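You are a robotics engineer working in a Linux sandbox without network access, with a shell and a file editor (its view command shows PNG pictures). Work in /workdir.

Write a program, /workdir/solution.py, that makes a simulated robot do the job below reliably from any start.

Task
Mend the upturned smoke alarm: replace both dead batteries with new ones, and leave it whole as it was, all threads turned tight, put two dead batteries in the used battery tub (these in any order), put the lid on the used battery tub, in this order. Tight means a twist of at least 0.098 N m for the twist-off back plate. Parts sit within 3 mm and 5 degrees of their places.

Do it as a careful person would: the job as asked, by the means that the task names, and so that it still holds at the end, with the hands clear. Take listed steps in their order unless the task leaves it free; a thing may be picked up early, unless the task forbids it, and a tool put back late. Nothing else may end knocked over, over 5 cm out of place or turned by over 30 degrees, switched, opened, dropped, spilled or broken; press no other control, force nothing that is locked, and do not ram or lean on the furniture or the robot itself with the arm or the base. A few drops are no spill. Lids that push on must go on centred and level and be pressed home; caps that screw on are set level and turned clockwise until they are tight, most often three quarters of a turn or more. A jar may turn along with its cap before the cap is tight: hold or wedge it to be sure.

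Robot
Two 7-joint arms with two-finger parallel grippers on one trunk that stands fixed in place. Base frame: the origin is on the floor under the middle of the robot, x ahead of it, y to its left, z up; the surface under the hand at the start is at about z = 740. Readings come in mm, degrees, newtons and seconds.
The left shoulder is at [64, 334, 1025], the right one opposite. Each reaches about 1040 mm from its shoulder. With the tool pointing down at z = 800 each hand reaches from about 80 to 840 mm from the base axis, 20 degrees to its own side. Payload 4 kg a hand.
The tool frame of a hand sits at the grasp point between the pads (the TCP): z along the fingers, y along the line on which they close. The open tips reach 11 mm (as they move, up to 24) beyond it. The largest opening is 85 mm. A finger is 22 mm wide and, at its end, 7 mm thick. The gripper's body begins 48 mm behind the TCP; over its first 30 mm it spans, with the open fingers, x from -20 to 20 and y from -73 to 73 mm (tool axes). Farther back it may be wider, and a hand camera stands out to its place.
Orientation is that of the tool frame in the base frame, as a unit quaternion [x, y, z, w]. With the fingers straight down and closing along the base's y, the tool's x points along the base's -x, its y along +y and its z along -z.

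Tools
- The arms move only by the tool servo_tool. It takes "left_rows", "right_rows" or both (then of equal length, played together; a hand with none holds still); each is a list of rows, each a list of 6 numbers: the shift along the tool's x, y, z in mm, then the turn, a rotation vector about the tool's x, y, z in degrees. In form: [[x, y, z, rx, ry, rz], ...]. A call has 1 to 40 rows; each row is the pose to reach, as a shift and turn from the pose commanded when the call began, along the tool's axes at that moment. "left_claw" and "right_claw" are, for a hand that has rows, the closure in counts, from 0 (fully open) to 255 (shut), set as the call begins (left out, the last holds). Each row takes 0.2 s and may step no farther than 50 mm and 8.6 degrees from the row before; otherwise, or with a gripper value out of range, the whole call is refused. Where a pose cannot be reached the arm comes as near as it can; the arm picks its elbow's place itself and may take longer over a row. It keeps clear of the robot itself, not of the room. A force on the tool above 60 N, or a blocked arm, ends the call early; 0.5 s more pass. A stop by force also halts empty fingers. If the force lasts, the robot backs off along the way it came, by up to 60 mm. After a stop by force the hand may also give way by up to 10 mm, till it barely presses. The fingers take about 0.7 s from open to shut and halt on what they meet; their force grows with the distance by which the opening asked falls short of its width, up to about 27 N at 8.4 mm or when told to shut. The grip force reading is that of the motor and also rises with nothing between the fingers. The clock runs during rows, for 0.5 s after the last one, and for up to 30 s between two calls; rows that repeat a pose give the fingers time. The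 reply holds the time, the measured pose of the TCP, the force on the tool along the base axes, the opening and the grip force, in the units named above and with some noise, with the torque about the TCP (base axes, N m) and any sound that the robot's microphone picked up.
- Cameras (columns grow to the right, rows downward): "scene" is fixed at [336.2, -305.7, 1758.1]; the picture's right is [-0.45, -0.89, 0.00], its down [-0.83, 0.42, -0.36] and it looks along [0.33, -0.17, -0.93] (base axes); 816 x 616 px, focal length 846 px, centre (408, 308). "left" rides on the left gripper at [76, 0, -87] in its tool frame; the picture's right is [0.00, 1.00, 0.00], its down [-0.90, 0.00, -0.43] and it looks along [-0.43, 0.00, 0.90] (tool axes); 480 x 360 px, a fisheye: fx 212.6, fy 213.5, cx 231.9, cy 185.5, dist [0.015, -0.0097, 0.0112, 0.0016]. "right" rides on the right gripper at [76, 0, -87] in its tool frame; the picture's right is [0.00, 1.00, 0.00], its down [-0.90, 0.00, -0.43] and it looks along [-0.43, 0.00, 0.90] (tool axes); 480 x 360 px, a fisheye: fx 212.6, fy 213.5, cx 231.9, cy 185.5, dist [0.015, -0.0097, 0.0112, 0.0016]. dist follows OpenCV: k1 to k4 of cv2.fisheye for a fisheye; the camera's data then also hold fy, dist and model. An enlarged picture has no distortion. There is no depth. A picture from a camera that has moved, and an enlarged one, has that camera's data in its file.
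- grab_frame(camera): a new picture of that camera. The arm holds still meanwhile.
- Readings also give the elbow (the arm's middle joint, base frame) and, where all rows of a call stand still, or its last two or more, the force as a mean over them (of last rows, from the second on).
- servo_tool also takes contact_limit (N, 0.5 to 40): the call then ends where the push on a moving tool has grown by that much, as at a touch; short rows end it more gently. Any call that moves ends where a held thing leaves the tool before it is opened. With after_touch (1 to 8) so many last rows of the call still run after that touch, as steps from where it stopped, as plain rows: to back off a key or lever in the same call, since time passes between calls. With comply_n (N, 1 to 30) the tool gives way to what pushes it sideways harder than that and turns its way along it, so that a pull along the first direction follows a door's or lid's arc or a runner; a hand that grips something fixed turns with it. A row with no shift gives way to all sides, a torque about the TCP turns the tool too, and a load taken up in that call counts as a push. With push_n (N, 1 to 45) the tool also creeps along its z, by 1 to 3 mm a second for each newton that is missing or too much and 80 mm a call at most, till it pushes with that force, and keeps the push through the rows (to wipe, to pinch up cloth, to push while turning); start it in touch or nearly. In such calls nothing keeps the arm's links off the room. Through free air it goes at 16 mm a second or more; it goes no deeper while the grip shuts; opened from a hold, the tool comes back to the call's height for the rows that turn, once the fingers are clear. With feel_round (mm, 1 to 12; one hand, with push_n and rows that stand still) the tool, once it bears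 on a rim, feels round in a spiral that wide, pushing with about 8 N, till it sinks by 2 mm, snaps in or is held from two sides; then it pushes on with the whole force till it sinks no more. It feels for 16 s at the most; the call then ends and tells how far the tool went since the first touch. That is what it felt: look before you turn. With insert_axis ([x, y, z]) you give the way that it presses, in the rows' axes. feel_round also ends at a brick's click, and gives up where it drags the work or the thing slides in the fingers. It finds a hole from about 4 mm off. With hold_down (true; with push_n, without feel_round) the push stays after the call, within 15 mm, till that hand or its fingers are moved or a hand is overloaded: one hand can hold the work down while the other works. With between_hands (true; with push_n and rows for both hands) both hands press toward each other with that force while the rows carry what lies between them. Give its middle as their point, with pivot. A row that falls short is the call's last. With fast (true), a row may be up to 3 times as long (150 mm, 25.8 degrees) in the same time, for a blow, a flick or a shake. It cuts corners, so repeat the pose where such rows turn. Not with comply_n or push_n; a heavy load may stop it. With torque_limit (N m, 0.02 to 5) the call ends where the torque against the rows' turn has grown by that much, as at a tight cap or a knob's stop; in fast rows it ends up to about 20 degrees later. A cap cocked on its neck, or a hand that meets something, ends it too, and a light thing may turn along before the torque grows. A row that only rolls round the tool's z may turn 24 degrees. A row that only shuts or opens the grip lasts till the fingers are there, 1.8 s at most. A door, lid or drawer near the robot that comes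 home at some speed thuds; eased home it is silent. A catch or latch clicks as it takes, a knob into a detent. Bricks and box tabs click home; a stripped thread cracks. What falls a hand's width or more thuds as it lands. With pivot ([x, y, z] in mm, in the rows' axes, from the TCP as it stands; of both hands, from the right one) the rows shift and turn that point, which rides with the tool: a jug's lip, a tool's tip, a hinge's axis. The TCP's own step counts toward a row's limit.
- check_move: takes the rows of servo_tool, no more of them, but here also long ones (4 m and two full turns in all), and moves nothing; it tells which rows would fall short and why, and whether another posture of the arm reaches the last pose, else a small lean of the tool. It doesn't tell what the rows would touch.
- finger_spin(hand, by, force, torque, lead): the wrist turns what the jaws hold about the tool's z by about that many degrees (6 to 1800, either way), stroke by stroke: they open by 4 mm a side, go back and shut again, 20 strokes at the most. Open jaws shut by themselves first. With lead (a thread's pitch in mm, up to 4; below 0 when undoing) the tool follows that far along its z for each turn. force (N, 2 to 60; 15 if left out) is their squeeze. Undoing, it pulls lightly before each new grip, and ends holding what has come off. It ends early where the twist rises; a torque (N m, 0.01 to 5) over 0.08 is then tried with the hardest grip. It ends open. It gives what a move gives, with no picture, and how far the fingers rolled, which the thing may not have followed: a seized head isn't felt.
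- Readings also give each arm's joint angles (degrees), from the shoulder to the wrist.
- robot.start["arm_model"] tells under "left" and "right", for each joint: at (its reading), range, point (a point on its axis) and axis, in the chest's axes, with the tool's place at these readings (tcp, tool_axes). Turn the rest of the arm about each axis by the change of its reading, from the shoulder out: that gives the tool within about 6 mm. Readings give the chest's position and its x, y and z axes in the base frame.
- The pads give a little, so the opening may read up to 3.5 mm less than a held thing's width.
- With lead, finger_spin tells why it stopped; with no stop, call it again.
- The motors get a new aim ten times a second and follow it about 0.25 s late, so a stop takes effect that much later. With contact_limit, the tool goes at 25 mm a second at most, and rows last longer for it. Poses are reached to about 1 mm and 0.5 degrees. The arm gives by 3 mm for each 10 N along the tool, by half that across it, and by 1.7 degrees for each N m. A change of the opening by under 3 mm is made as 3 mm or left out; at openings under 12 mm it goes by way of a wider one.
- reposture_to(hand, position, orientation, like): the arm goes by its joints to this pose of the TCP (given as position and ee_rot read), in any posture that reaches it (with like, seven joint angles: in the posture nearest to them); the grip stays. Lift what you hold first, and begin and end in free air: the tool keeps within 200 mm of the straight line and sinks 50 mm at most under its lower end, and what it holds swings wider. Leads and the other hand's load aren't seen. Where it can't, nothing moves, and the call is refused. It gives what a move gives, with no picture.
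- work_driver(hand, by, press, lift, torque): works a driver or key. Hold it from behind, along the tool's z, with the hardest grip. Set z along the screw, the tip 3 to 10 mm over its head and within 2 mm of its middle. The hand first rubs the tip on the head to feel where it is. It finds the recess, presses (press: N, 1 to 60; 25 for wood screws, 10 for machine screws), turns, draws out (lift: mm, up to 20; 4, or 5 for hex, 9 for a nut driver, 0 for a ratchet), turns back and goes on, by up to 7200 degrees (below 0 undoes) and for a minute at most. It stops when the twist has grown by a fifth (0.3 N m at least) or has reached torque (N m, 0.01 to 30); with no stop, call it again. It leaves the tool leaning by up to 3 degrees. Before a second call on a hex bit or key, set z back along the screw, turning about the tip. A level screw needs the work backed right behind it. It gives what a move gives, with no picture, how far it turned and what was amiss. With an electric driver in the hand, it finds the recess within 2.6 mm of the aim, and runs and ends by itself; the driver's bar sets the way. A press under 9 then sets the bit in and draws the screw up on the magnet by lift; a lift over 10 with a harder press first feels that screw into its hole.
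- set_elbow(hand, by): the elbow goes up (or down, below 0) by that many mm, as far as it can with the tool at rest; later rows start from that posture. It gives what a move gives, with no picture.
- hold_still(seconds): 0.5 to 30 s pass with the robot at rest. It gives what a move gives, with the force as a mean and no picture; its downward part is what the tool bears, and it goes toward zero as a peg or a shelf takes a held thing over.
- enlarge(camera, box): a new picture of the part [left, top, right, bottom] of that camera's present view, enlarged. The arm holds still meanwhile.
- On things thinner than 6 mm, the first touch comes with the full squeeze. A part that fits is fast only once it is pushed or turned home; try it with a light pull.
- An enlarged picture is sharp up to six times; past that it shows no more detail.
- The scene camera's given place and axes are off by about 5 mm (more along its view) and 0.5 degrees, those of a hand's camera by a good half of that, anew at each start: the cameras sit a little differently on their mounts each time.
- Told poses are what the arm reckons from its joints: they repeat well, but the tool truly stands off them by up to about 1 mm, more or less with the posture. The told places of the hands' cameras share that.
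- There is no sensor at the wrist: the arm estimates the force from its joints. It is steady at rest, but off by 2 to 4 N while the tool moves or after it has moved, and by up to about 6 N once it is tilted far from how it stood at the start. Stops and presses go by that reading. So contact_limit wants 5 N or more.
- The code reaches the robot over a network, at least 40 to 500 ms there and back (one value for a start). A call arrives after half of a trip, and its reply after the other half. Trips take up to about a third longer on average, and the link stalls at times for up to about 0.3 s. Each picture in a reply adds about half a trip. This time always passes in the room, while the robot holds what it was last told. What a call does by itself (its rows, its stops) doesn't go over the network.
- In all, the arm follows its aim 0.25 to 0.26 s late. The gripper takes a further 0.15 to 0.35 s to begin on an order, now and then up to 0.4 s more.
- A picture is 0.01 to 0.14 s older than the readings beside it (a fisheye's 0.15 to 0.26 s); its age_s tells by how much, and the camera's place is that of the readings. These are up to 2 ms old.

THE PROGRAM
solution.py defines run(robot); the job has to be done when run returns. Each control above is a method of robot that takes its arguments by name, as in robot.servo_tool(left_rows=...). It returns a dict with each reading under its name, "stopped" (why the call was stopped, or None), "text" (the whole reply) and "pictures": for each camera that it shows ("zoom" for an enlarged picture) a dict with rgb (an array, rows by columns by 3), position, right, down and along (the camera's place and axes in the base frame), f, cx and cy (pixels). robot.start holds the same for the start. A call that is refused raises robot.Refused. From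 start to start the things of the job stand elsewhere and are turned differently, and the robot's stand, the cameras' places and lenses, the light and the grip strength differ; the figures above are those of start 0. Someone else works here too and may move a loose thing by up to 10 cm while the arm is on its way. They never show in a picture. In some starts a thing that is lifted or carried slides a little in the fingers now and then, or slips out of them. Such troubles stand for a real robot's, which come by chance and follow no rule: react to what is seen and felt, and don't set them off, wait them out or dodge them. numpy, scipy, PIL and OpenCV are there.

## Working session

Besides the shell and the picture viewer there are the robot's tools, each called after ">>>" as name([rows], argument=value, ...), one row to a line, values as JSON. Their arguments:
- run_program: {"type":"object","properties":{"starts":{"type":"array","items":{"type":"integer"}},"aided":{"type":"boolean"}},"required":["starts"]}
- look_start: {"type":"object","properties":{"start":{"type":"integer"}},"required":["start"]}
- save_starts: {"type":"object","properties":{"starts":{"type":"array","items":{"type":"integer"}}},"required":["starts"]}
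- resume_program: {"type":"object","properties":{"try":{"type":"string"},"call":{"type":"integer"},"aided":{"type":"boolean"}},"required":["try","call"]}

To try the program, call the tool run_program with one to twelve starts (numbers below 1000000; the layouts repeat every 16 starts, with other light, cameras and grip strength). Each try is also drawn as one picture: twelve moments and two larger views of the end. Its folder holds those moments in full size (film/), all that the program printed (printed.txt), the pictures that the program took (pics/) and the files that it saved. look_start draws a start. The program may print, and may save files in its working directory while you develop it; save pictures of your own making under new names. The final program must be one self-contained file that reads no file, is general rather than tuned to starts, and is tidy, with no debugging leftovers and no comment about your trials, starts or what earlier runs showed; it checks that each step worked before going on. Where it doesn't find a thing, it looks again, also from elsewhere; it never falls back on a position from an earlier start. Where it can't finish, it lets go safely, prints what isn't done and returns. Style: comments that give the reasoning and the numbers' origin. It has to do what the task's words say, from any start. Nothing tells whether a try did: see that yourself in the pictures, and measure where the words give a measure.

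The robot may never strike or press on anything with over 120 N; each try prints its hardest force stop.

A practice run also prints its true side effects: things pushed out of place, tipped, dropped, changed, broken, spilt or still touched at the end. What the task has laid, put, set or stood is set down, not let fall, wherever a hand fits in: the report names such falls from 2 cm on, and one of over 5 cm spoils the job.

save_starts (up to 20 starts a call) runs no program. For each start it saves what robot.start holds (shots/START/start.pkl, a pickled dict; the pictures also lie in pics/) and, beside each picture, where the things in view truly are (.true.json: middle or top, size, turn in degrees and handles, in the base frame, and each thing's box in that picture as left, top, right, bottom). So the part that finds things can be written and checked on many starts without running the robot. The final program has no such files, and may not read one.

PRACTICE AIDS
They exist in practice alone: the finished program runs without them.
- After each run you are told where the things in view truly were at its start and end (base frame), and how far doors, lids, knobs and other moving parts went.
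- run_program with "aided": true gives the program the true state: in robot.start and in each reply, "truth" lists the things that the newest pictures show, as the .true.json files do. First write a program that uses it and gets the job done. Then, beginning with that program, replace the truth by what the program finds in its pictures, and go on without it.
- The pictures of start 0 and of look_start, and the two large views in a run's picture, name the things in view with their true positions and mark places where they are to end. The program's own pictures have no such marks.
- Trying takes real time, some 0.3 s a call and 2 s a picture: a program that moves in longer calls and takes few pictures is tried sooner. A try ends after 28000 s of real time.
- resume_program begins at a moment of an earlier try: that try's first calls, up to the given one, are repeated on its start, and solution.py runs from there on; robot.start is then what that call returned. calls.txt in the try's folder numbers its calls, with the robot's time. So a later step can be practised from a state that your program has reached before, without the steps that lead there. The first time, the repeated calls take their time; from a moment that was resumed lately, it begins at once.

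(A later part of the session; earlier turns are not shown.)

```bash
cd /workdir && wc -l src/* && cat src/0_head.py src/a_geometry.py src/b_vision.py
```

```text
    6 src/0_head.py
  101 src/a_geometry.py
  344 src/b_vision.py
  310 src/c_arm.py
  478 src/d_job.py
 1239 total
"""Mends the upturned smoke alarm and shuts its dead batteries into the used battery tub.

The right hand does the work and its camera does all the seeing; the left hand only holds the
alarm down while a cell is pulled. Each thing is found afresh just before it is handled, and
each step is checked and, if need be, tried again from whatever state the things are in.
"""
from collections import namedtuple

import cv2
import numpy as np
from scipy.ndimage import gaussian_filter1d
from scipy.optimize import least_squares
from scipy.spatial.transform import Rotation


class Trouble(Exception):
    """A step went otherwise than planned; it can be looked at afresh and tried again."""


# ---------------------------------------------------------------------------- geometry

UP = np.array([0.0, 0.0, 1.0])


def turn(vector):
    """Rotation matrix of a rotation vector in degrees."""
    return Rotation.from_rotvec(vector, degrees=True).as_matrix()


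def turn_vector(matrix):
    return Rotation.from_matrix(matrix).as_rotvec(degrees=True)


def unit(vector):
    return vector / np.linalg.norm(vector, axis=-1, keepdims=True)


def wrap(angle, period=360.0):
    return (angle + period / 2) % period - period / 2


def bearing(vector):
    return float(np.degrees(np.arctan2(vector[1], vector[0])))


class Pose:
    """A place p and axes R (columns), in the base frame unless said otherwise."""

    def __init__(self, p, R=np.eye(3)):
        self.p, self.R = np.array(p, float), np.array(R, float)

    def __mul__(self, other):
        return Pose(self.at(other.p), self.R @ other.R)

    def inverse(self):
        return Pose(-self.p @ self.R, self.R.T)

    def at(self, points):
        return np.asarray(points, float) @ self.R.T + self.p

    def moved(self, shift=(0, 0, 0), twist=(0, 0, 0)):
        """Shifted along and turned about the base's axes."""
        return Pose(self.p + shift, turn(twist) @ self.R)

    def raised(self, by):
        """Shifted along its own z."""
        return self * Pose(by * UP)

    def spun(self, by):
        """Turned about its own z."""
        return self * flat([0, 0, 0], by)

    def at_place(self, p):
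        return Pose(p, self.R)

    def at_height(self, z):
        return Pose([self.p[0], self.p[1], z], self.R)

    @property
    def yaw(self):
        return float(np.degrees(np.arctan2(self.R[1, 0] - self.R[0, 1], self.R[0, 0] + self.R[1, 1])))

    @property
    def lean(self):
        """The level rotation vector that follows the yaw."""
        return turn_vector(self.R @ turn(-self.yaw * UP))

    @property
    def tilt(self):
        return float(np.linalg.norm(self.lean))


def flat(p, yaw):
    return Pose(p, turn(yaw * UP))


def apart(a, b):
    """Level distance between two poses."""
    return float(np.linalg.norm((a.p - b.p)[:2]))


def patch(pose, xs, ys, z=0.0, grain=0.5):
    """A grid of places over the ranges xs and ys, in the plane at z of pose's frame."""
    x, y = (np.arange(low, high + grain / 2, grain) for low, high in (xs, ys))
    return pose.at(np.stack(np.broadcast_arrays(x[:, None], y[None, :], float(z)), axis=-1))


# ---------------------------------------------------------------------------- shapes
# A shape is a set of edge points, each a row of place, normal and tangent. The normal points
# to the side where the shape's tint is stronger. Tints are weights on log R, G and B, so an
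# edge's contrast depends neither on the brightness nor on the camera's colour cast.
# All sizes are the things' own, measured in pictures rectified to their planes.

GREY = (0.3, 0.5, 0.2)
RED = (1.0, -1.0, 0.0)
BLUE = (0.0, -1.0, 1.0)
GREEN = (0.0, 1.0, -1.0)
PURPLE = (0.5, -1.0, 0.5)
BROWN = (1.0, 0.0, -1.0)


def outline(half_x, half_y, corner, sign, centre=(0, 0, 0), gap=2.0):
    """Edge points round a rectangle with round corners; sign 1 is stronger outside."""
    rows = []
    for quarter in range(4):
        R = turn(90 * quarter * UP)
        a, b = (half_x, half_y) if quarter % 2 == 0 else (half_y, half_x)
        straight, arc = 2 * (b - corner), corner * np.pi / 2
        for s in spread(straight, gap):
            rows.append([R @ [a, s, 0], R[:, 0], R[:, 1]])
        for s in spread(arc, gap):
            A = turn((45 + 90 * s / arc) * UP)
            rows.append([R @ ([a - corner, b - corner, 0] + corner * A[:, 0]), R @ A[:, 0], R @ A[:, 1]])
    rows = np.array(rows)
    rows[:, 0] += centre
    rows[:, 1] *= sign
    return rows


def spread(length, gap):
    """Evenly spaced places along a stretch of that length, about its middle."""
    count = int(round(length / gap))
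    return (np.arange(count) - (count - 1) / 2) * length / max(count, 1)


def arcs(radius, half_angle, sign, gap=2.5):
    """Edge points on two opposite arcs about the x axis."""
    angles = spread(2 * half_angle, np.degrees(gap / radius))
    frames = [turn((a + end) * UP) for end in (0, 180) for a in angles]
    return np.array([[radius * A[:, 0], sign * A[:, 0], A[:, 1]] for A in frames])


class Shape:
    """A thing as the camera knows it, with x along its length."""

    tint = GREY
    hues = None  # range of its hue in degrees (0 is red, 90 blue); None for a colourless thing
    core = (38, 19)  # half sizes of the part whose colour is tested
    sure = 0.6  # a search score that other things on the table don't reach
    faint = False  # it may show lighter or darker than its ground
    floors = (0, 13, 26, 38, 51)  # heights of what it may lie on, from the table to the alarm
    tilt = (8, 8)  # how far its tilt may be off after the search, in degrees about x and y

    def __init__(self, name, radius, rest, points=None):
        """radius bounds it; rest is the height of its origin over what it lies on."""
        self.name, self.radius, self.rest, self.points = name, radius, rest, points

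    def edges(self, eye):
        return self.points

    def sketch(self):
        """The edges by which it is searched for."""
        return self.edges(1e4 * UP)

    def front(self, view, pose):
        """A measure that is larger for the true pose than for the half-turned one."""
        return 0.0


class Plate(Shape):
    """z = 0 on its top face: the middle hole, two oval holes and the two bayonet slots."""

    def __init__(self):
        ovals = [outline(4.25, 2.05, 2.05, 1, (x, 0, 0), 1.5) for x in (-27.0, 27.0)]
        super().__init__("back plate", 47, 5.0, np.concatenate(
            ovals + [outline(10.65, 10.65, 10.65, 1, gap=1.5), arcs(38.5, 18, -1), arcs(43.5, 18, 1)]))

    def front(self, view, pose):
        """The ripple of the words OPEN and LOCK, which stand along its +y side."""
        line = view.sample(GREY, patch(pose, (-19, 19), (18, 20.5), grain=0.3)).mean(axis=1)
        return np.std(gaussian_filter1d(line, 1) - gaussian_filter1d(line, 8))


class Deck(Shape):
    """The open alarm, z = 0 on the two red and two dark squares by its bays; and its rim."""

    sure, floors, tilt = 0.56, (0,), (0, 0)

    def __init__(self):
        squares = [outline(3.95, 4.45, 0, 1, (x, y, 0), 1.5) for x in (-32.2, 32.2) for y in (-14.6, 14.6)]
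        self.rim = Shape("rim", 52, 0, np.concatenate([outline(49.9, 49.9, 49.9, -1, (0, 0, 2.7), 6.0),
                                                       outline(47.7, 47.7, 47.7, 1, (0, 0, 2.7), 6.0)]))
        super().__init__("open alarm", 52, 50.6, np.concatenate(squares + [self.rim.points]))

    def sketch(self):
        """The squares are too fine to search by: the rim, and the cross of cell well and finger channel."""
        well, channel = outline(26.2, 21.8, 0, 1), outline(12.4, 35.0, 0, 1)
        return np.concatenate([well[np.abs(well[:, 0, 0]) > 12.4], channel[np.abs(channel[:, 0, 1]) > 21.8],
                               outline(51.0, 51.0, 51.0, -1, gap=4.0)])

    def front(self, view, pose):
        """The red plus marks lie toward +x."""
        return np.nanmean(view.sample(RED, patch(pose, (28, 36), (-19, 19))))


class Tub(Shape):
    """z = 0 on the clear tub's rim, which shows as a bright band."""

    sure, faint, floors, tilt = 0.88, True, (0,), (0, 0)

    def __init__(self):
        super().__init__("tub", 52, 35.2, np.concatenate([outline(44.85, 25.85, 9.0, -1),
                                                          outline(42.45, 23.3, 6.5, 1, gap=4.0)]))

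    def sketch(self):
        return outline(43.7, 24.6, 7.5, 1)


class Lid(Shape):
    """z = 0 on its top: the outline and the white label."""

    tint, hues, core, sure = GREEN, (-125, -75), (45, 27), 0.45

    def __init__(self):
        super().__init__("lid", 56, 11.0, outline(48.2, 29.1, 2.7, -1, gap=3.0))
        self.label = outline(29.9, 10.1, 0, 1, gap=3.0)

    def edges(self, eye):
        """The outline runs along the foot of each side that faces the eye."""
        rows = self.points.copy()
        rows[np.sum((rows[:, 0] - eye) * rows[:, 1], axis=1) > 0, 0, 2] -= self.rest
        return np.concatenate([rows, self.label])


class Cell(Shape):
    """An AA cell, its sleeve 49 by 13.8 mm, the origin on its axis."""

    core, sure, tilt = (21, 4), 0.45, (0, 6)

    def __init__(self, name, tint, hues):
        super().__init__(name, 27, 7.0)
        self.tint, self.hues = tint, hues

    def edges(self, eye):
        """Its two flanks, and the eye's side of its rounded ends."""
        along = np.array([1.0, 0.0, 0.0])
        toward = unit(eye * [0, 1, 1])
        across = np.cross(toward, along)
        rows = []
        for side in (-1, 1):
            for s in spread(45, 2.5):
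                rows.append([s * along + side * 6.9 * across, -side * across, along])
            for a in np.radians(spread(100, 12)):
                out = np.cos(a) * toward + np.sin(a) * across
                rows.append([side * 24.5 * along + 6.0 * out, -side * along, np.cross(along, out)])
        return np.array(rows)

    def front(self, view, pose):
        """The light band marks the plus end, toward +x."""
        return np.nanmedian(view.sample((1, 0, 0), patch(pose, (14, 22), (-4, 4), 5)))


PLATE, DECK, TUB, LID = Plate(), Deck(), Tub(), Lid()
NEW_CELL = Cell("new battery", PURPLE, (35, 100))
DEAD_CELL = Cell("dead battery", BROWN, (-70, -5))


# ---------------------------------------------------------------------------- seeing

def camera_pose(picture):
    return Pose(picture["position"], np.c_[picture["right"], picture["down"], picture["along"]])


class View:
    """One enlarged picture of the right hand's camera, with the hand's pose at that moment.

    mount is the camera's error on its mount (shift, then turn, in the hand's axes) and cast the
    table's log colour. All views share these two arrays, which are filled in as they are learnt.
    """

    def __init__(self, picture, hand, mount, cast):
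        self.log = np.log(np.asarray(picture["rgb"], np.float32) + 12)  # 12 calms the dark's grain
        self.f = picture["f"]
        self.middle = np.array([picture["cx"], picture["cy"]]) - 0.5
        self.told, self.hand, self.mount, self.cast = camera_pose(picture), hand, mount, cast

    def camera(self, mount=None):
        mount = self.mount if mount is None else mount
        return self.told.moved(self.hand.R @ mount[:3], self.hand.R @ mount[3:])

    def project(self, points, mount=None):
        q = self.camera(mount).inverse().at(points)
        return self.middle + self.f * q[..., :2] / np.maximum(q[..., 2:], 1.0)

    def sample(self, tint, points):
        """The tint at a grid of places in the room; NaN outside the picture."""
        pixels = self.project(points).astype(np.float32)
        return cv2.remap(self.log @ np.float32(tint), pixels, None, cv2.INTER_LINEAR, borderValue=np.nan)

    def share(self, hues, pose, half_sizes):
        """The share of a rectangle whose hue lies in that range."""
        points = patch(pose, *[(-half, half) for half in half_sizes])
        red, blue = (np.nan_to_num(self.sample(tint, points) - self.cast @ tint) for tint in (RED, BLUE))
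        hue = np.degrees(np.arctan2(blue, red))
        # White plastic stays within 0.1 of the table's colour; the palest colours are 0.2 off.
        return float(np.mean((np.hypot(red, blue) > 0.15) & (hue >= hues[0]) & (hue <= hues[1])))

    def shows(self, shape, pose):
        """Whether the colour at pose suits the shape. A colourless one must just not be the green lid."""
        if shape.hues is None:
            return self.share(LID.hues, pose, shape.core) < 0.4
        return self.share(shape.hues, pose, shape.core) > 0.55

    def slopes(self, tint, plane, half, grain):
        """Tint gradient per mm on a square of plane, half cells to each side; axis 0 is x, axis 1 is y."""
        span = (-half * grain, half * grain)
        tints = self.sample(tint, patch(plane, span, span, grain=grain / 2))
        smooth = cv2.GaussianBlur(tints, (0, 0), 1.6)[::2, ::2]
        return np.nan_to_num(np.stack(np.gradient(smooth, grain), axis=-1))

    def plain(self, centre, radius, limit):
        """Whether the table is bare that far round centre: no fine detail stronger than limit."""
        span = (-radius, radius)
        grey = self.sample(GREY, patch(Pose(centre), span, span, grain=1.0))
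        detail = np.nan_to_num(cv2.GaussianBlur(grey, (0, 0), 0.8) - cv2.GaussianBlur(grey, (0, 0), 2.0))
        disc = np.hypot(*np.mgrid[-radius:radius + 1, -radius:radius + 1]) <= radius
        return np.sum(disc & (np.abs(detail) > limit)) < 20


def doubled(vectors):
    """Level vectors with their angle doubled, so that opposite ones become equal."""
    x, y = vectors[..., 0], vectors[..., 1]
    return np.stack([x * x - y * y, 2 * x * y], axis=-1)


Hit = namedtuple("Hit", "score pose")


def search(view, shape, plane, radius, grain=1.0, count=1):
    """The best hits of shape in a plane, within radius of its origin.

    The score, 0 to 1, is the mean agreement of the picture's edge directions with the shape's.
    """
    border = int(shape.radius / grain) + 3
    half = int(radius / grain) + border
    slopes = view.slopes(shape.tint, plane, half, grain)
    code, soft = np.asarray, 0.02  # a soft shadow counts for little, a real edge fully
    if shape.faint:
        code, soft = doubled, 0.005 ** 2
        slopes = cv2.GaussianBlur(doubled(slopes), (0, 0), 1.5 / grain)
    field = (slopes / (np.linalg.norm(slopes, axis=-1, keepdims=True) + soft)).astype(np.float32)
    edges = shape.sketch()
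    best = np.full((2 * (half - border) + 1,) * 2, -1.0)
    best_yaw = np.zeros_like(best)
    for yaw in np.arange(0, 180, np.degrees(2.2 * grain / shape.radius)):
        R = turn(yaw * UP)[:2, :2]
        cells = np.round(edges[:, 0, :2] @ R.T / grain).astype(int) + border
        stencil = np.zeros((2 * border + 1,) * 2 + (2,), np.float32)
        np.add.at(stencil, (cells[:, 0], cells[:, 1]), code(edges[:, 1, :2] @ R.T) / len(edges))
        score = cv2.matchTemplate(field, stencil, cv2.TM_CCORR)
        best_yaw[score > best] = yaw
        best = np.maximum(best, score)
    found = []
    for _ in range(count):
        i, j = np.unravel_index(np.argmax(best), best.shape)
        offset = grain * np.array([i - half + border, j - half + border, 0])
        found.append(Hit(float(best[i, j]), plane * flat(offset, best_yaw[i, j])))
        cv2.circle(best, (int(j), int(i)), int(12 / grain), -1.0, -1)
    return found


def climb(view, shape, hit):
    """Tilts a hit's plane, or shifts it along the line of sight, for as long as the score grows."""
    for _ in range(8):
        pose = hit.pose
        planes = [plane for step in (-7, 7) for plane in (pose.moved(step * unit(view.camera().p - pose.p)),
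                                                          pose.moved(twist=step * pose.R[:, 0]),
                                                          pose.moved(twist=step * pose.R[:, 1]))]
        best = max((search(view, shape, plane, 4, 1.3)[0] for plane in planes), key=lambda hit: hit.score)
        if best.score <= hit.score:
            break
        hit = best
    return hit


def measure_edges(view, shape, pose, reach):
    """Looks across each edge point, reach mm to both sides, for the picture's own edge.

    Gives the shape's points, the pixels found, the direction across the edge (scaled to mm per
    pixel), and how far to trust each.
    """
    eye = view.camera().p
    edges = shape.edges(pose.inverse().at(eye))
    place, normal, tangent = pose.at(edges[:, 0]), edges[:, 1] @ pose.R.T, edges[:, 2] @ pose.R.T
    pixel = np.linalg.norm(pose.p - eye) / view.f
    steps = np.arange(-reach - 1.0, reach + 1.01, 0.1)
    lines = place[:, None] + normal[:, None] * steps[:, None]
    profile = np.mean([view.sample(shape.tint, lines + s * tangent[:, None]) for s in (-0.5, 0, 0.5)], axis=0)
    slope = np.nan_to_num(gaussian_filter1d(profile, max(0.3, pixel) / 0.1, axis=1, order=1)) / 0.1
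    peak = np.argmax(slope * np.exp(-0.5 * (steps / reach) ** 2), axis=1)
    rows = np.arange(len(peak))
    for _ in range(4):  # the weighting only chose the peak; climb to its true top
        peak = np.clip(peak, 1, len(steps) - 2)
        peak += np.argmax([slope[rows, peak + d] for d in (-1, 0, 1)], axis=0) - 1
    strength = np.where(np.abs(steps[peak]) <= reach, np.maximum(slope[rows, peak], 0), 0)
    run = unit(view.project(place + 0.1 * tangent) - view.project(place))
    across = np.stack([run[:, 1], -run[:, 0]], axis=1) * pixel
    return edges[:, 0], view.project(lines[rows, peak]), across, strength ** 2 / (strength ** 2 + 0.03 ** 2)


def fit(views, shape, pose, slack, reaches=(3.0, 1.5, 0.8), mount_slack=None):
    """Fits the pose to the edges in all views; gives it and the share of edges that agree.

    slack is how far the pose may be off: mm along and degrees about its own axes. With
    mount_slack the camera's mount is fitted too.
    """
    scale = np.r_[slack, np.zeros(6) if mount_slack is None else mount_slack]
    mount, mount_before = views[0].mount, views[0].mount.copy()
    free = scale > 0
    x = np.zeros(free.sum())

    def unpack(x):
        change = np.zeros(12)
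        change[free] = x * scale[free]
        return pose * Pose(change[:3], turn(change[3:6])), mount_before + change[6:]

    def misses(x):
        now, now_mount = unpack(x)
        return np.concatenate([np.sum((view.project(now.at(points), now_mount) - pixels) * across, axis=1)
                               for view, (points, pixels, across, _) in zip(views, seen)])

    for reach in reaches:
        seen = [measure_edges(view, shape, unpack(x)[0], reach) for view in views]
        trust = np.concatenate([s[3] for s in seen])
        for _ in range(2):  # reweighting makes stray edges count for little
            weight = np.sqrt(trust / (1 + (misses(x) / (0.3 * reach)) ** 2)) / 0.5
            x = least_squares(lambda x: np.r_[weight * misses(x), x], x, method="lm").x
        mount[:] = unpack(x)[1]
    return unpack(x)[0], float(np.mean(trust * (np.abs(misses(x)) < 0.5)))
```

```bash
cd /workdir && cat src/c_arm.py
```

```text
# ---------------------------------------------------------------------------- the arms
# Hands are planned in an upright frame: the tool's frame turned half round its y, so that z runs
# from the fingers to the wrist. The camera then sits 76 mm out on the hand's -x side.

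FLIP = np.diag([-1.0, 1.0, -1.0])
LEFT_SHOULDER = np.array([64.0, 334.0, 1025.0])
RIGHT_SHOULDER = LEFT_SHOULDER * [1, -1, 1]
MID_YAW = 152.0  # the middle of the yaws that the wrist can take over the table


def tip(opening):
    """How far the fingertips reach past the TCP: they swing on links 57.5 mm long."""
    return np.sqrt(57.5 ** 2 - (opening / 2 - 5.5) ** 2) - 33.0


def handy_turn(*poses):
    """0 or 180: the turn of the hand against a thing that suits the wrist best at all its poses."""
    return min((0, 180), key=lambda spin: max(abs(wrap(pose.yaw + spin - MID_YAW)) for pose in poses))


def within_reach(hand, below=0.0):
    """Leans the right hand toward its shoulder, about a point below the TCP, as far as needed.

    By the arm model the wrist's centre lies 310 mm behind the TCP and reaches about 725 mm.
    """
    pivot = hand.raised(-below).p
    step = Pose(pivot, turn(0.5 * unit(np.cross(UP, RIGHT_SHOULDER - pivot)))) * Pose(-pivot)
    for _ in range(50):
        if np.linalg.norm(hand.raised(310).p - RIGHT_SHOULDER) > 720:
            hand = step * hand
    return hand


class Arm:
    """One arm, moved by poses in the base frame.

    Rows count from the pose last commanded, which is never told: aim is the estimate of it.
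    """

    def __init__(self, robot, side):
        self.robot, self.side, self.reply = robot, side, robot.start
        self.aim = self.pose
        self.width = 0.0  # of what the jaws hold
        self.heard = ""

    def read(self, name):
        return np.array(self.reply[f"{self.side}_{name}"], float)

    @property
    def pose(self):
        return Pose(self.read("position"), Rotation.from_quat(self.read("ee_rot")).as_matrix() @ FLIP)

    def play(self, poses, opening=None, **options):
        """One call of servo_tool. Gives whether it ran to its end."""
        steps = [self.aim.inverse() * pose for pose in poses]
        options[f"{self.side}_rows"] = [np.r_[FLIP @ s.p, FLIP @ turn_vector(s.R)].tolist() for s in steps]
        if opening is not None:  # 0 counts are 85.4 mm, and each count shuts by 0.337 mm
            options[f"{self.side}_claw"] = int(np.clip(round((85.4 - opening) / 0.337), 0, 255)) if opening else 255
        self.reply = self.robot.servo_tool(**options)
        self.heard += " ".join(line for line in self.reply["text"].splitlines() if "heard" in line)
        stopped = self.reply["stopped"] or ""
        self.aim = self.pose if stopped or "push_n" in options else poses[-1]
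        if self.width and ("left the tool" in stopped or self.read("opening") < self.width - 4):
            self.width = 0.0
            raise Trouble("it slipped out of the fingers")
        if stopped and not options.keys() & {"contact_limit", "push_n"}:
            raise Trouble(stopped)
        return not stopped

    def move(self, goal, step, opening=None, **options):
        """A straight move in rows of step mm and 8 degrees, then two rows of rest.

        The yaw changes on the side that the wrist can go. Gives whether it got there.
        """
        start = self.aim
        shift, lean = goal.p - start.p, goal.lean - start.lean
        swing = wrap(goal.yaw - MID_YAW) - wrap(start.yaw - MID_YAW)
        count = int(max(np.linalg.norm(shift) / step, (abs(swing) + np.linalg.norm(lean)) / 8)) + 1
        poses = [flat(start.p + t * shift, start.yaw + t * swing).moved(twist=start.lean + t * lean)
                 for t in np.minimum(np.arange(1, count + 3) / count, 1)]
        # 20 rows keep each call's turn under 180 degrees
        return all(self.play(poses[i:i + 20], opening, **options) for i in range(0, len(poses), 20))

    def go(self, goal, opening=None, step=40.0, **options):
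        """A move through free air. What it misses by corrects the aim, and so the next move."""
        for _ in range(3):
            self.move(goal, min(step, 30.0) if self.width else step, opening, **options)
            miss, twist = self.pose.p - goal.p, turn_vector(self.pose.R @ goal.R.T)
            if np.linalg.norm(miss) < 2 and np.linalg.norm(twist) < 1.5:
                self.aim = goal.moved(miss / 2, twist / 2)  # half of a small miss is friction's chance
                return
            self.aim = self.pose
            if np.linalg.norm(self.read("ft_force")) > 12:  # twice what the estimate may be off
                break
        raise Trouble(f"the {self.side} hand doesn't get to {np.round(goal.p)}")

    def feel(self, goal, enough):
        """Goes slowly toward goal till it touches; gives how far short it stands, along its z.

        The force estimate can fake a touch, so one that is more than enough short is tried again.
        """
        for again in (False, True):
            if again:
                self.move(self.aim.raised(3), 3.0)
            self.move(goal, 3.0, contact_limit=6)
            short = (goal.inverse() * self.pose).p[2]
            if short <= enough:
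                break
        return short

    def shut(self, width):
        """Grips a thing of that width; the pads' give makes it read up to 3.5 mm less."""
        self.play([self.aim], 0)
        if not width - 3.5 < self.read("opening") < width + 2.5:
            raise Trouble(f"the jaws met {self.read('opening'):.0f} mm instead of {width:.0f}")
        self.width = width

    def release(self, opening):
        """Takes all push off the thing and opens."""
        self.width = 0.0
        self.move(self.pose, 5.0)
        self.play([self.aim], opening)
        self.play([self.aim] * 2)


# ---------------------------------------------------------------------------- finding things

class Eye:
    """The right hand's camera, and the ways of finding things with it."""

    AREA = np.array([[330.0, -720.0], [790.0, -150.0]])  # where the right hand can work on the table

    def __init__(self, robot, arm):
        self.robot, self.arm = robot, arm
        self.lens = robot.start["pictures"]["right"]
        self.on_hand = arm.pose.inverse() * camera_pose(self.lens)
        self.mount, self.cast = np.zeros(6), np.zeros(3)
        self.table = 740.0  # as the task tells it, till it has been felt
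        self.overview = []
        self.last = {}  # where each shape was last known to be

    @property
    def clear(self):
        """The TCP's height for travel: fingers and load pass 25 mm over the closed alarm."""
        return self.table + 110

    def rise(self, height=None):
        height = height or self.clear
        if self.arm.aim.p[2] < height - 5:
            self.arm.go(within_reach(self.arm.aim.at_height(height)), step=20.0)

    def travel(self, goal, opening=None, height=None):
        """Up to the clear height (or the one given), across, and warily down to goal."""
        height = height or self.clear
        self.rise(height)
        self.arm.go(within_reach(goal.at_height(max(goal.p[2], height))), opening)
        if goal.p[2] < height:
            self.arm.go(goal, step=5.0, contact_limit=10)

    def look(self, centre, half):
        """An enlarged picture that reaches half mm to each side of centre."""
        q = (self.arm.pose * self.on_hand).inverse().at(centre)
        f, off_axis = self.lens["f"], np.hypot(q[0], q[1]) + 1e-6
        middle = [self.lens["cx"], self.lens["cy"]] + f * np.arctan2(off_axis, q[2]) * q[:2] / off_axis
        size, frame = f * np.arctan(half / np.linalg.norm(q)), np.array(self.lens["rgb"].shape[1::-1])
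        box = np.r_[np.clip(middle - size, 0, frame - 60), np.clip(middle + size, 60, frame)]
        reply = self.robot.enlarge(camera="right", box=[int(side) for side in box])
        return View(reply["pictures"]["zoom"], self.arm.pose, self.mount, self.cast)

    def look_down(self, pose, half):
        """A picture from over pose, the hand so far aside that neither fingers nor load hide it."""
        place = np.r_[np.clip(pose.p[:2], *self.AREA), self.clear]
        # Small changes of the opening are dropped, so empty jaws wait at 45 mm, far from any grip's.
        self.travel(flat(place, pose.yaw + handy_turn(pose)) * Pose([90, 0, 0]), None if self.arm.width else 45)
        return self.look(pose.p, half)

    def survey(self, shift):
        """Six pictures from 350 mm up that cover the area; shift varies where they are taken."""
        self.overview = []
        for y in (-620 + shift, -450 + shift, -280 + shift):
            self.travel(flat([600 - shift / 2, y + 76, self.table + 260], 90))
            for x in (470, 730):
                centre = np.array([x, y + 30, self.table])
                self.overview.append((self.look(centre, 200), centre))
        colours = np.concatenate([view.log[::8, ::8].reshape(-1, 3) for view, _ in self.overview])
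        self.cast[:] = np.median(colours - colours[:, 1:2], axis=0)  # most of it all is table

    def leads(self, shape, wanted):
        """The three likeliest places of shape in the survey's pictures."""
        hits = [(score, pose) for view, centre in self.overview for floor in shape.floors[::2]
                for score, pose in search(view, shape, Pose(centre).raised(floor + shape.rest), 135, 1.5, 3)
                if score > shape.sure - 0.15 and wanted(pose) and view.shows(shape, pose)]
        leads = []
        for _, pose in sorted(hits, key=lambda hit: -hit[0]):
            if all(apart(pose, lead) > 40 for lead in leads):
                leads.append(pose)
        return leads[:3]

    def guesses(self, shape, wanted):
        """Where to look: where it was, round about there, then wherever new surveys suggest."""
        first = [self.last[shape]] if shape in self.last else self.leads(shape, wanted)
        yield from first
        for near in first[:1]:
            yield from (near.moved(turn(angle * UP) @ [85, 0, 0]) for angle in range(0, 360, 60))
        for shift in (0, 85):
            self.survey(shift)
            yield from self.leads(shape, wanted)

    def pick_out(self, view, shape, guess, wanted):
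        """The best hit round guess: level on one of the floors or else, after a fall, leaning on something."""
        def best_in(planes):
            hits = [hit for plane in planes for hit in search(view, shape, plane, 65, 1.3, 4)
                    if wanted(hit.pose) and view.shows(shape, hit.pose)]
            # Of two twins, such as the cells, the one at the guess is meant.
            return max(hits, key=lambda hit: hit.score + 0.15 * (apart(hit.pose, guess) < 12), default=Hit(0.0, guess))

        ground = Pose(guess.p).at_height(self.table + shape.rest)
        level = best_in(ground.raised(floor) for floor in shape.floors)
        if level.score > shape.sure + 0.15 or not all(shape.tilt):
            return level
        leaning = best_in(ground.raised(22).moved(twist=turn(angle * UP) @ [30, 0, 0]) for angle in range(0, 360, 45))
        climbed = [climb(view, shape, hit) for hit in (level, leaning) if hit.score > shape.sure - 0.2]
        return max([level] + [hit for hit in climbed if hit.score > level.score + 0.05], key=lambda hit: hit.score)

    def inspect(self, shape, guess, wanted):
        """Searches round guess, moving over a likely hit for a square look. Gives view and pose."""
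        for _ in range(3):
            view = self.look_down(guess, shape.radius + 60)
            score, pose = self.pick_out(view, shape, guess, wanted)
            if score < shape.sure - 0.2:
                return None
            if apart(pose, guess) < 12 and abs(wrap(pose.yaw - guess.yaw, 180)) < 20:
                return (view, pose) if score > shape.sure else None
            guess = pose
        return None

    def sight(self, shape, wanted=lambda pose: True):
        """Finds a thing and measures it in one picture from above. Gives view and pose."""
        for guess in self.guesses(shape, wanted):
            found = self.inspect(shape, guess, wanted)
            if found:
                view, pose = found
                return view, self.note(shape, fit([view], shape, pose, [3, 3, 0, 0, 0, 3])[0], view)
        raise Trouble(f"the {shape.name} is nowhere to be seen")

    def note(self, shape, pose, view):
        """Keeps a thing's pose, the right way round by its marks in view, and gives it."""
        self.last[shape] = max(pose, pose.spun(180), key=lambda pose: shape.front(view, pose))
        return self.last[shape]

    def locate(self, shape, opening, wanted=lambda pose: True, goal=None):
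        """Finds a thing, hovers over it as for a grip, and measures its height and tilt too.

        The picture from above gives the line of sight, the one from the hover how far along it
        the thing lies. goal is where it is to go, which bears on the turn of the hand.
        """
        above, pose = self.sight(shape, wanted)
        views = []
        if isinstance(shape, Cell):  # its flanks tell its height only when seen from the side too
            across = self.arm.aim.R[:, 1]
            self.travel(self.arm.aim.moved(-np.copysign(70, across[0]) * across))
            views.append(self.look(pose.p, shape.radius + 25))
        self.travel(flat(pose.p, pose.yaw + handy_turn(pose, goal or pose)).at_height(self.clear), opening)
        views.append(self.look(pose.p, shape.radius + 25))
        line = pose.p - above.camera().p
        heights = self.table + shape.rest + np.arange(0, 60, 2.5)
        pose = max((pose.moved(line * (z - pose.p[2]) / line[2]) for z in heights),
                   key=lambda plane: sum(search(view, shape, plane, 1)[0].score for view in views))
        pose = pose.at_place(search(views[-1], shape, pose, 8)[0].pose.p)
        pose, agreement = fit([above] + views, shape, pose, [3, 3, 3, *shape.tilt, 3], (3.0, 3.0, 1.5, 0.8))
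        if agreement < 0.5:
            raise Trouble(f"the pictures of the {shape.name} don't agree")
        return self.note(shape, pose, above)

    def calibrate(self, plate):
        """Finds the camera's error on its mount, from pictures of the plate all round and from above.

        Turning the hand swings the error round the true place; so it gives that place too.
        """
        views, hits = [], []
        for yaw, height in ((15, 0), (105, 0), (195, 0), (285, 0), (150, 75)):
            self.travel(flat(plate.p, yaw).at_height(self.clear + height), 85)
            views.append(self.look(plate.p, 65))
            hits.append(search(views[-1], PLATE, plate, 20)[0].pose.p)
        views.append(self.look_down(plate, 65))
        centre = np.mean(hits[:4], axis=0)
        self.mount[:3] += np.mean([(centre - hit) @ view.hand.R for view, hit in zip(views[:4], hits)], axis=0)
        # The task puts a hand camera's error at about 3 mm and 0.3 degrees.
        plate, agreement = fit(views, PLATE, flat(centre, plate.yaw), [3, 3, 0, 0, 0, 3],
                               (3.0, 3.0, 1.5, 0.8), [3, 3, 3, 0.4, 0.4, 0.4])
        if agreement < 0.7:
            self.mount[:] = 0
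            raise Trouble("the pictures of the plate don't agree")
        self.last[PLATE] = plate
        return plate

    def free_spot(self, near, avoid):
        """A bare place on the table for a thing and the fingers, close to near and 60 mm from avoid."""
        spots = [flat(near.p, angle).at_height(self.table) * Pose([radius, 0, 0])
                 for radius in range(140, 340, 25) for angle in sorted(range(0, 360, 15), key=lambda a: abs(a - 180))]
        for spot in spots:
            inside = np.all(spot.p[:2] > self.AREA[0] + 50) and np.all(spot.p[:2] < self.AREA[1] - 50)
            view = min(self.overview, key=lambda station: np.linalg.norm(station[1] - spot.p))[0]
            if inside and all(apart(spot, other) > 60 for other in avoid) and view.plain(spot.p, 72, 0.03):
                if self.look_down(spot, 100).plain(spot.p, 60, 0.07):  # from close by, shadows reach 0.04
                    return spot
                avoid = avoid + [spot]
        raise Trouble("there is no bare place on the table")
```

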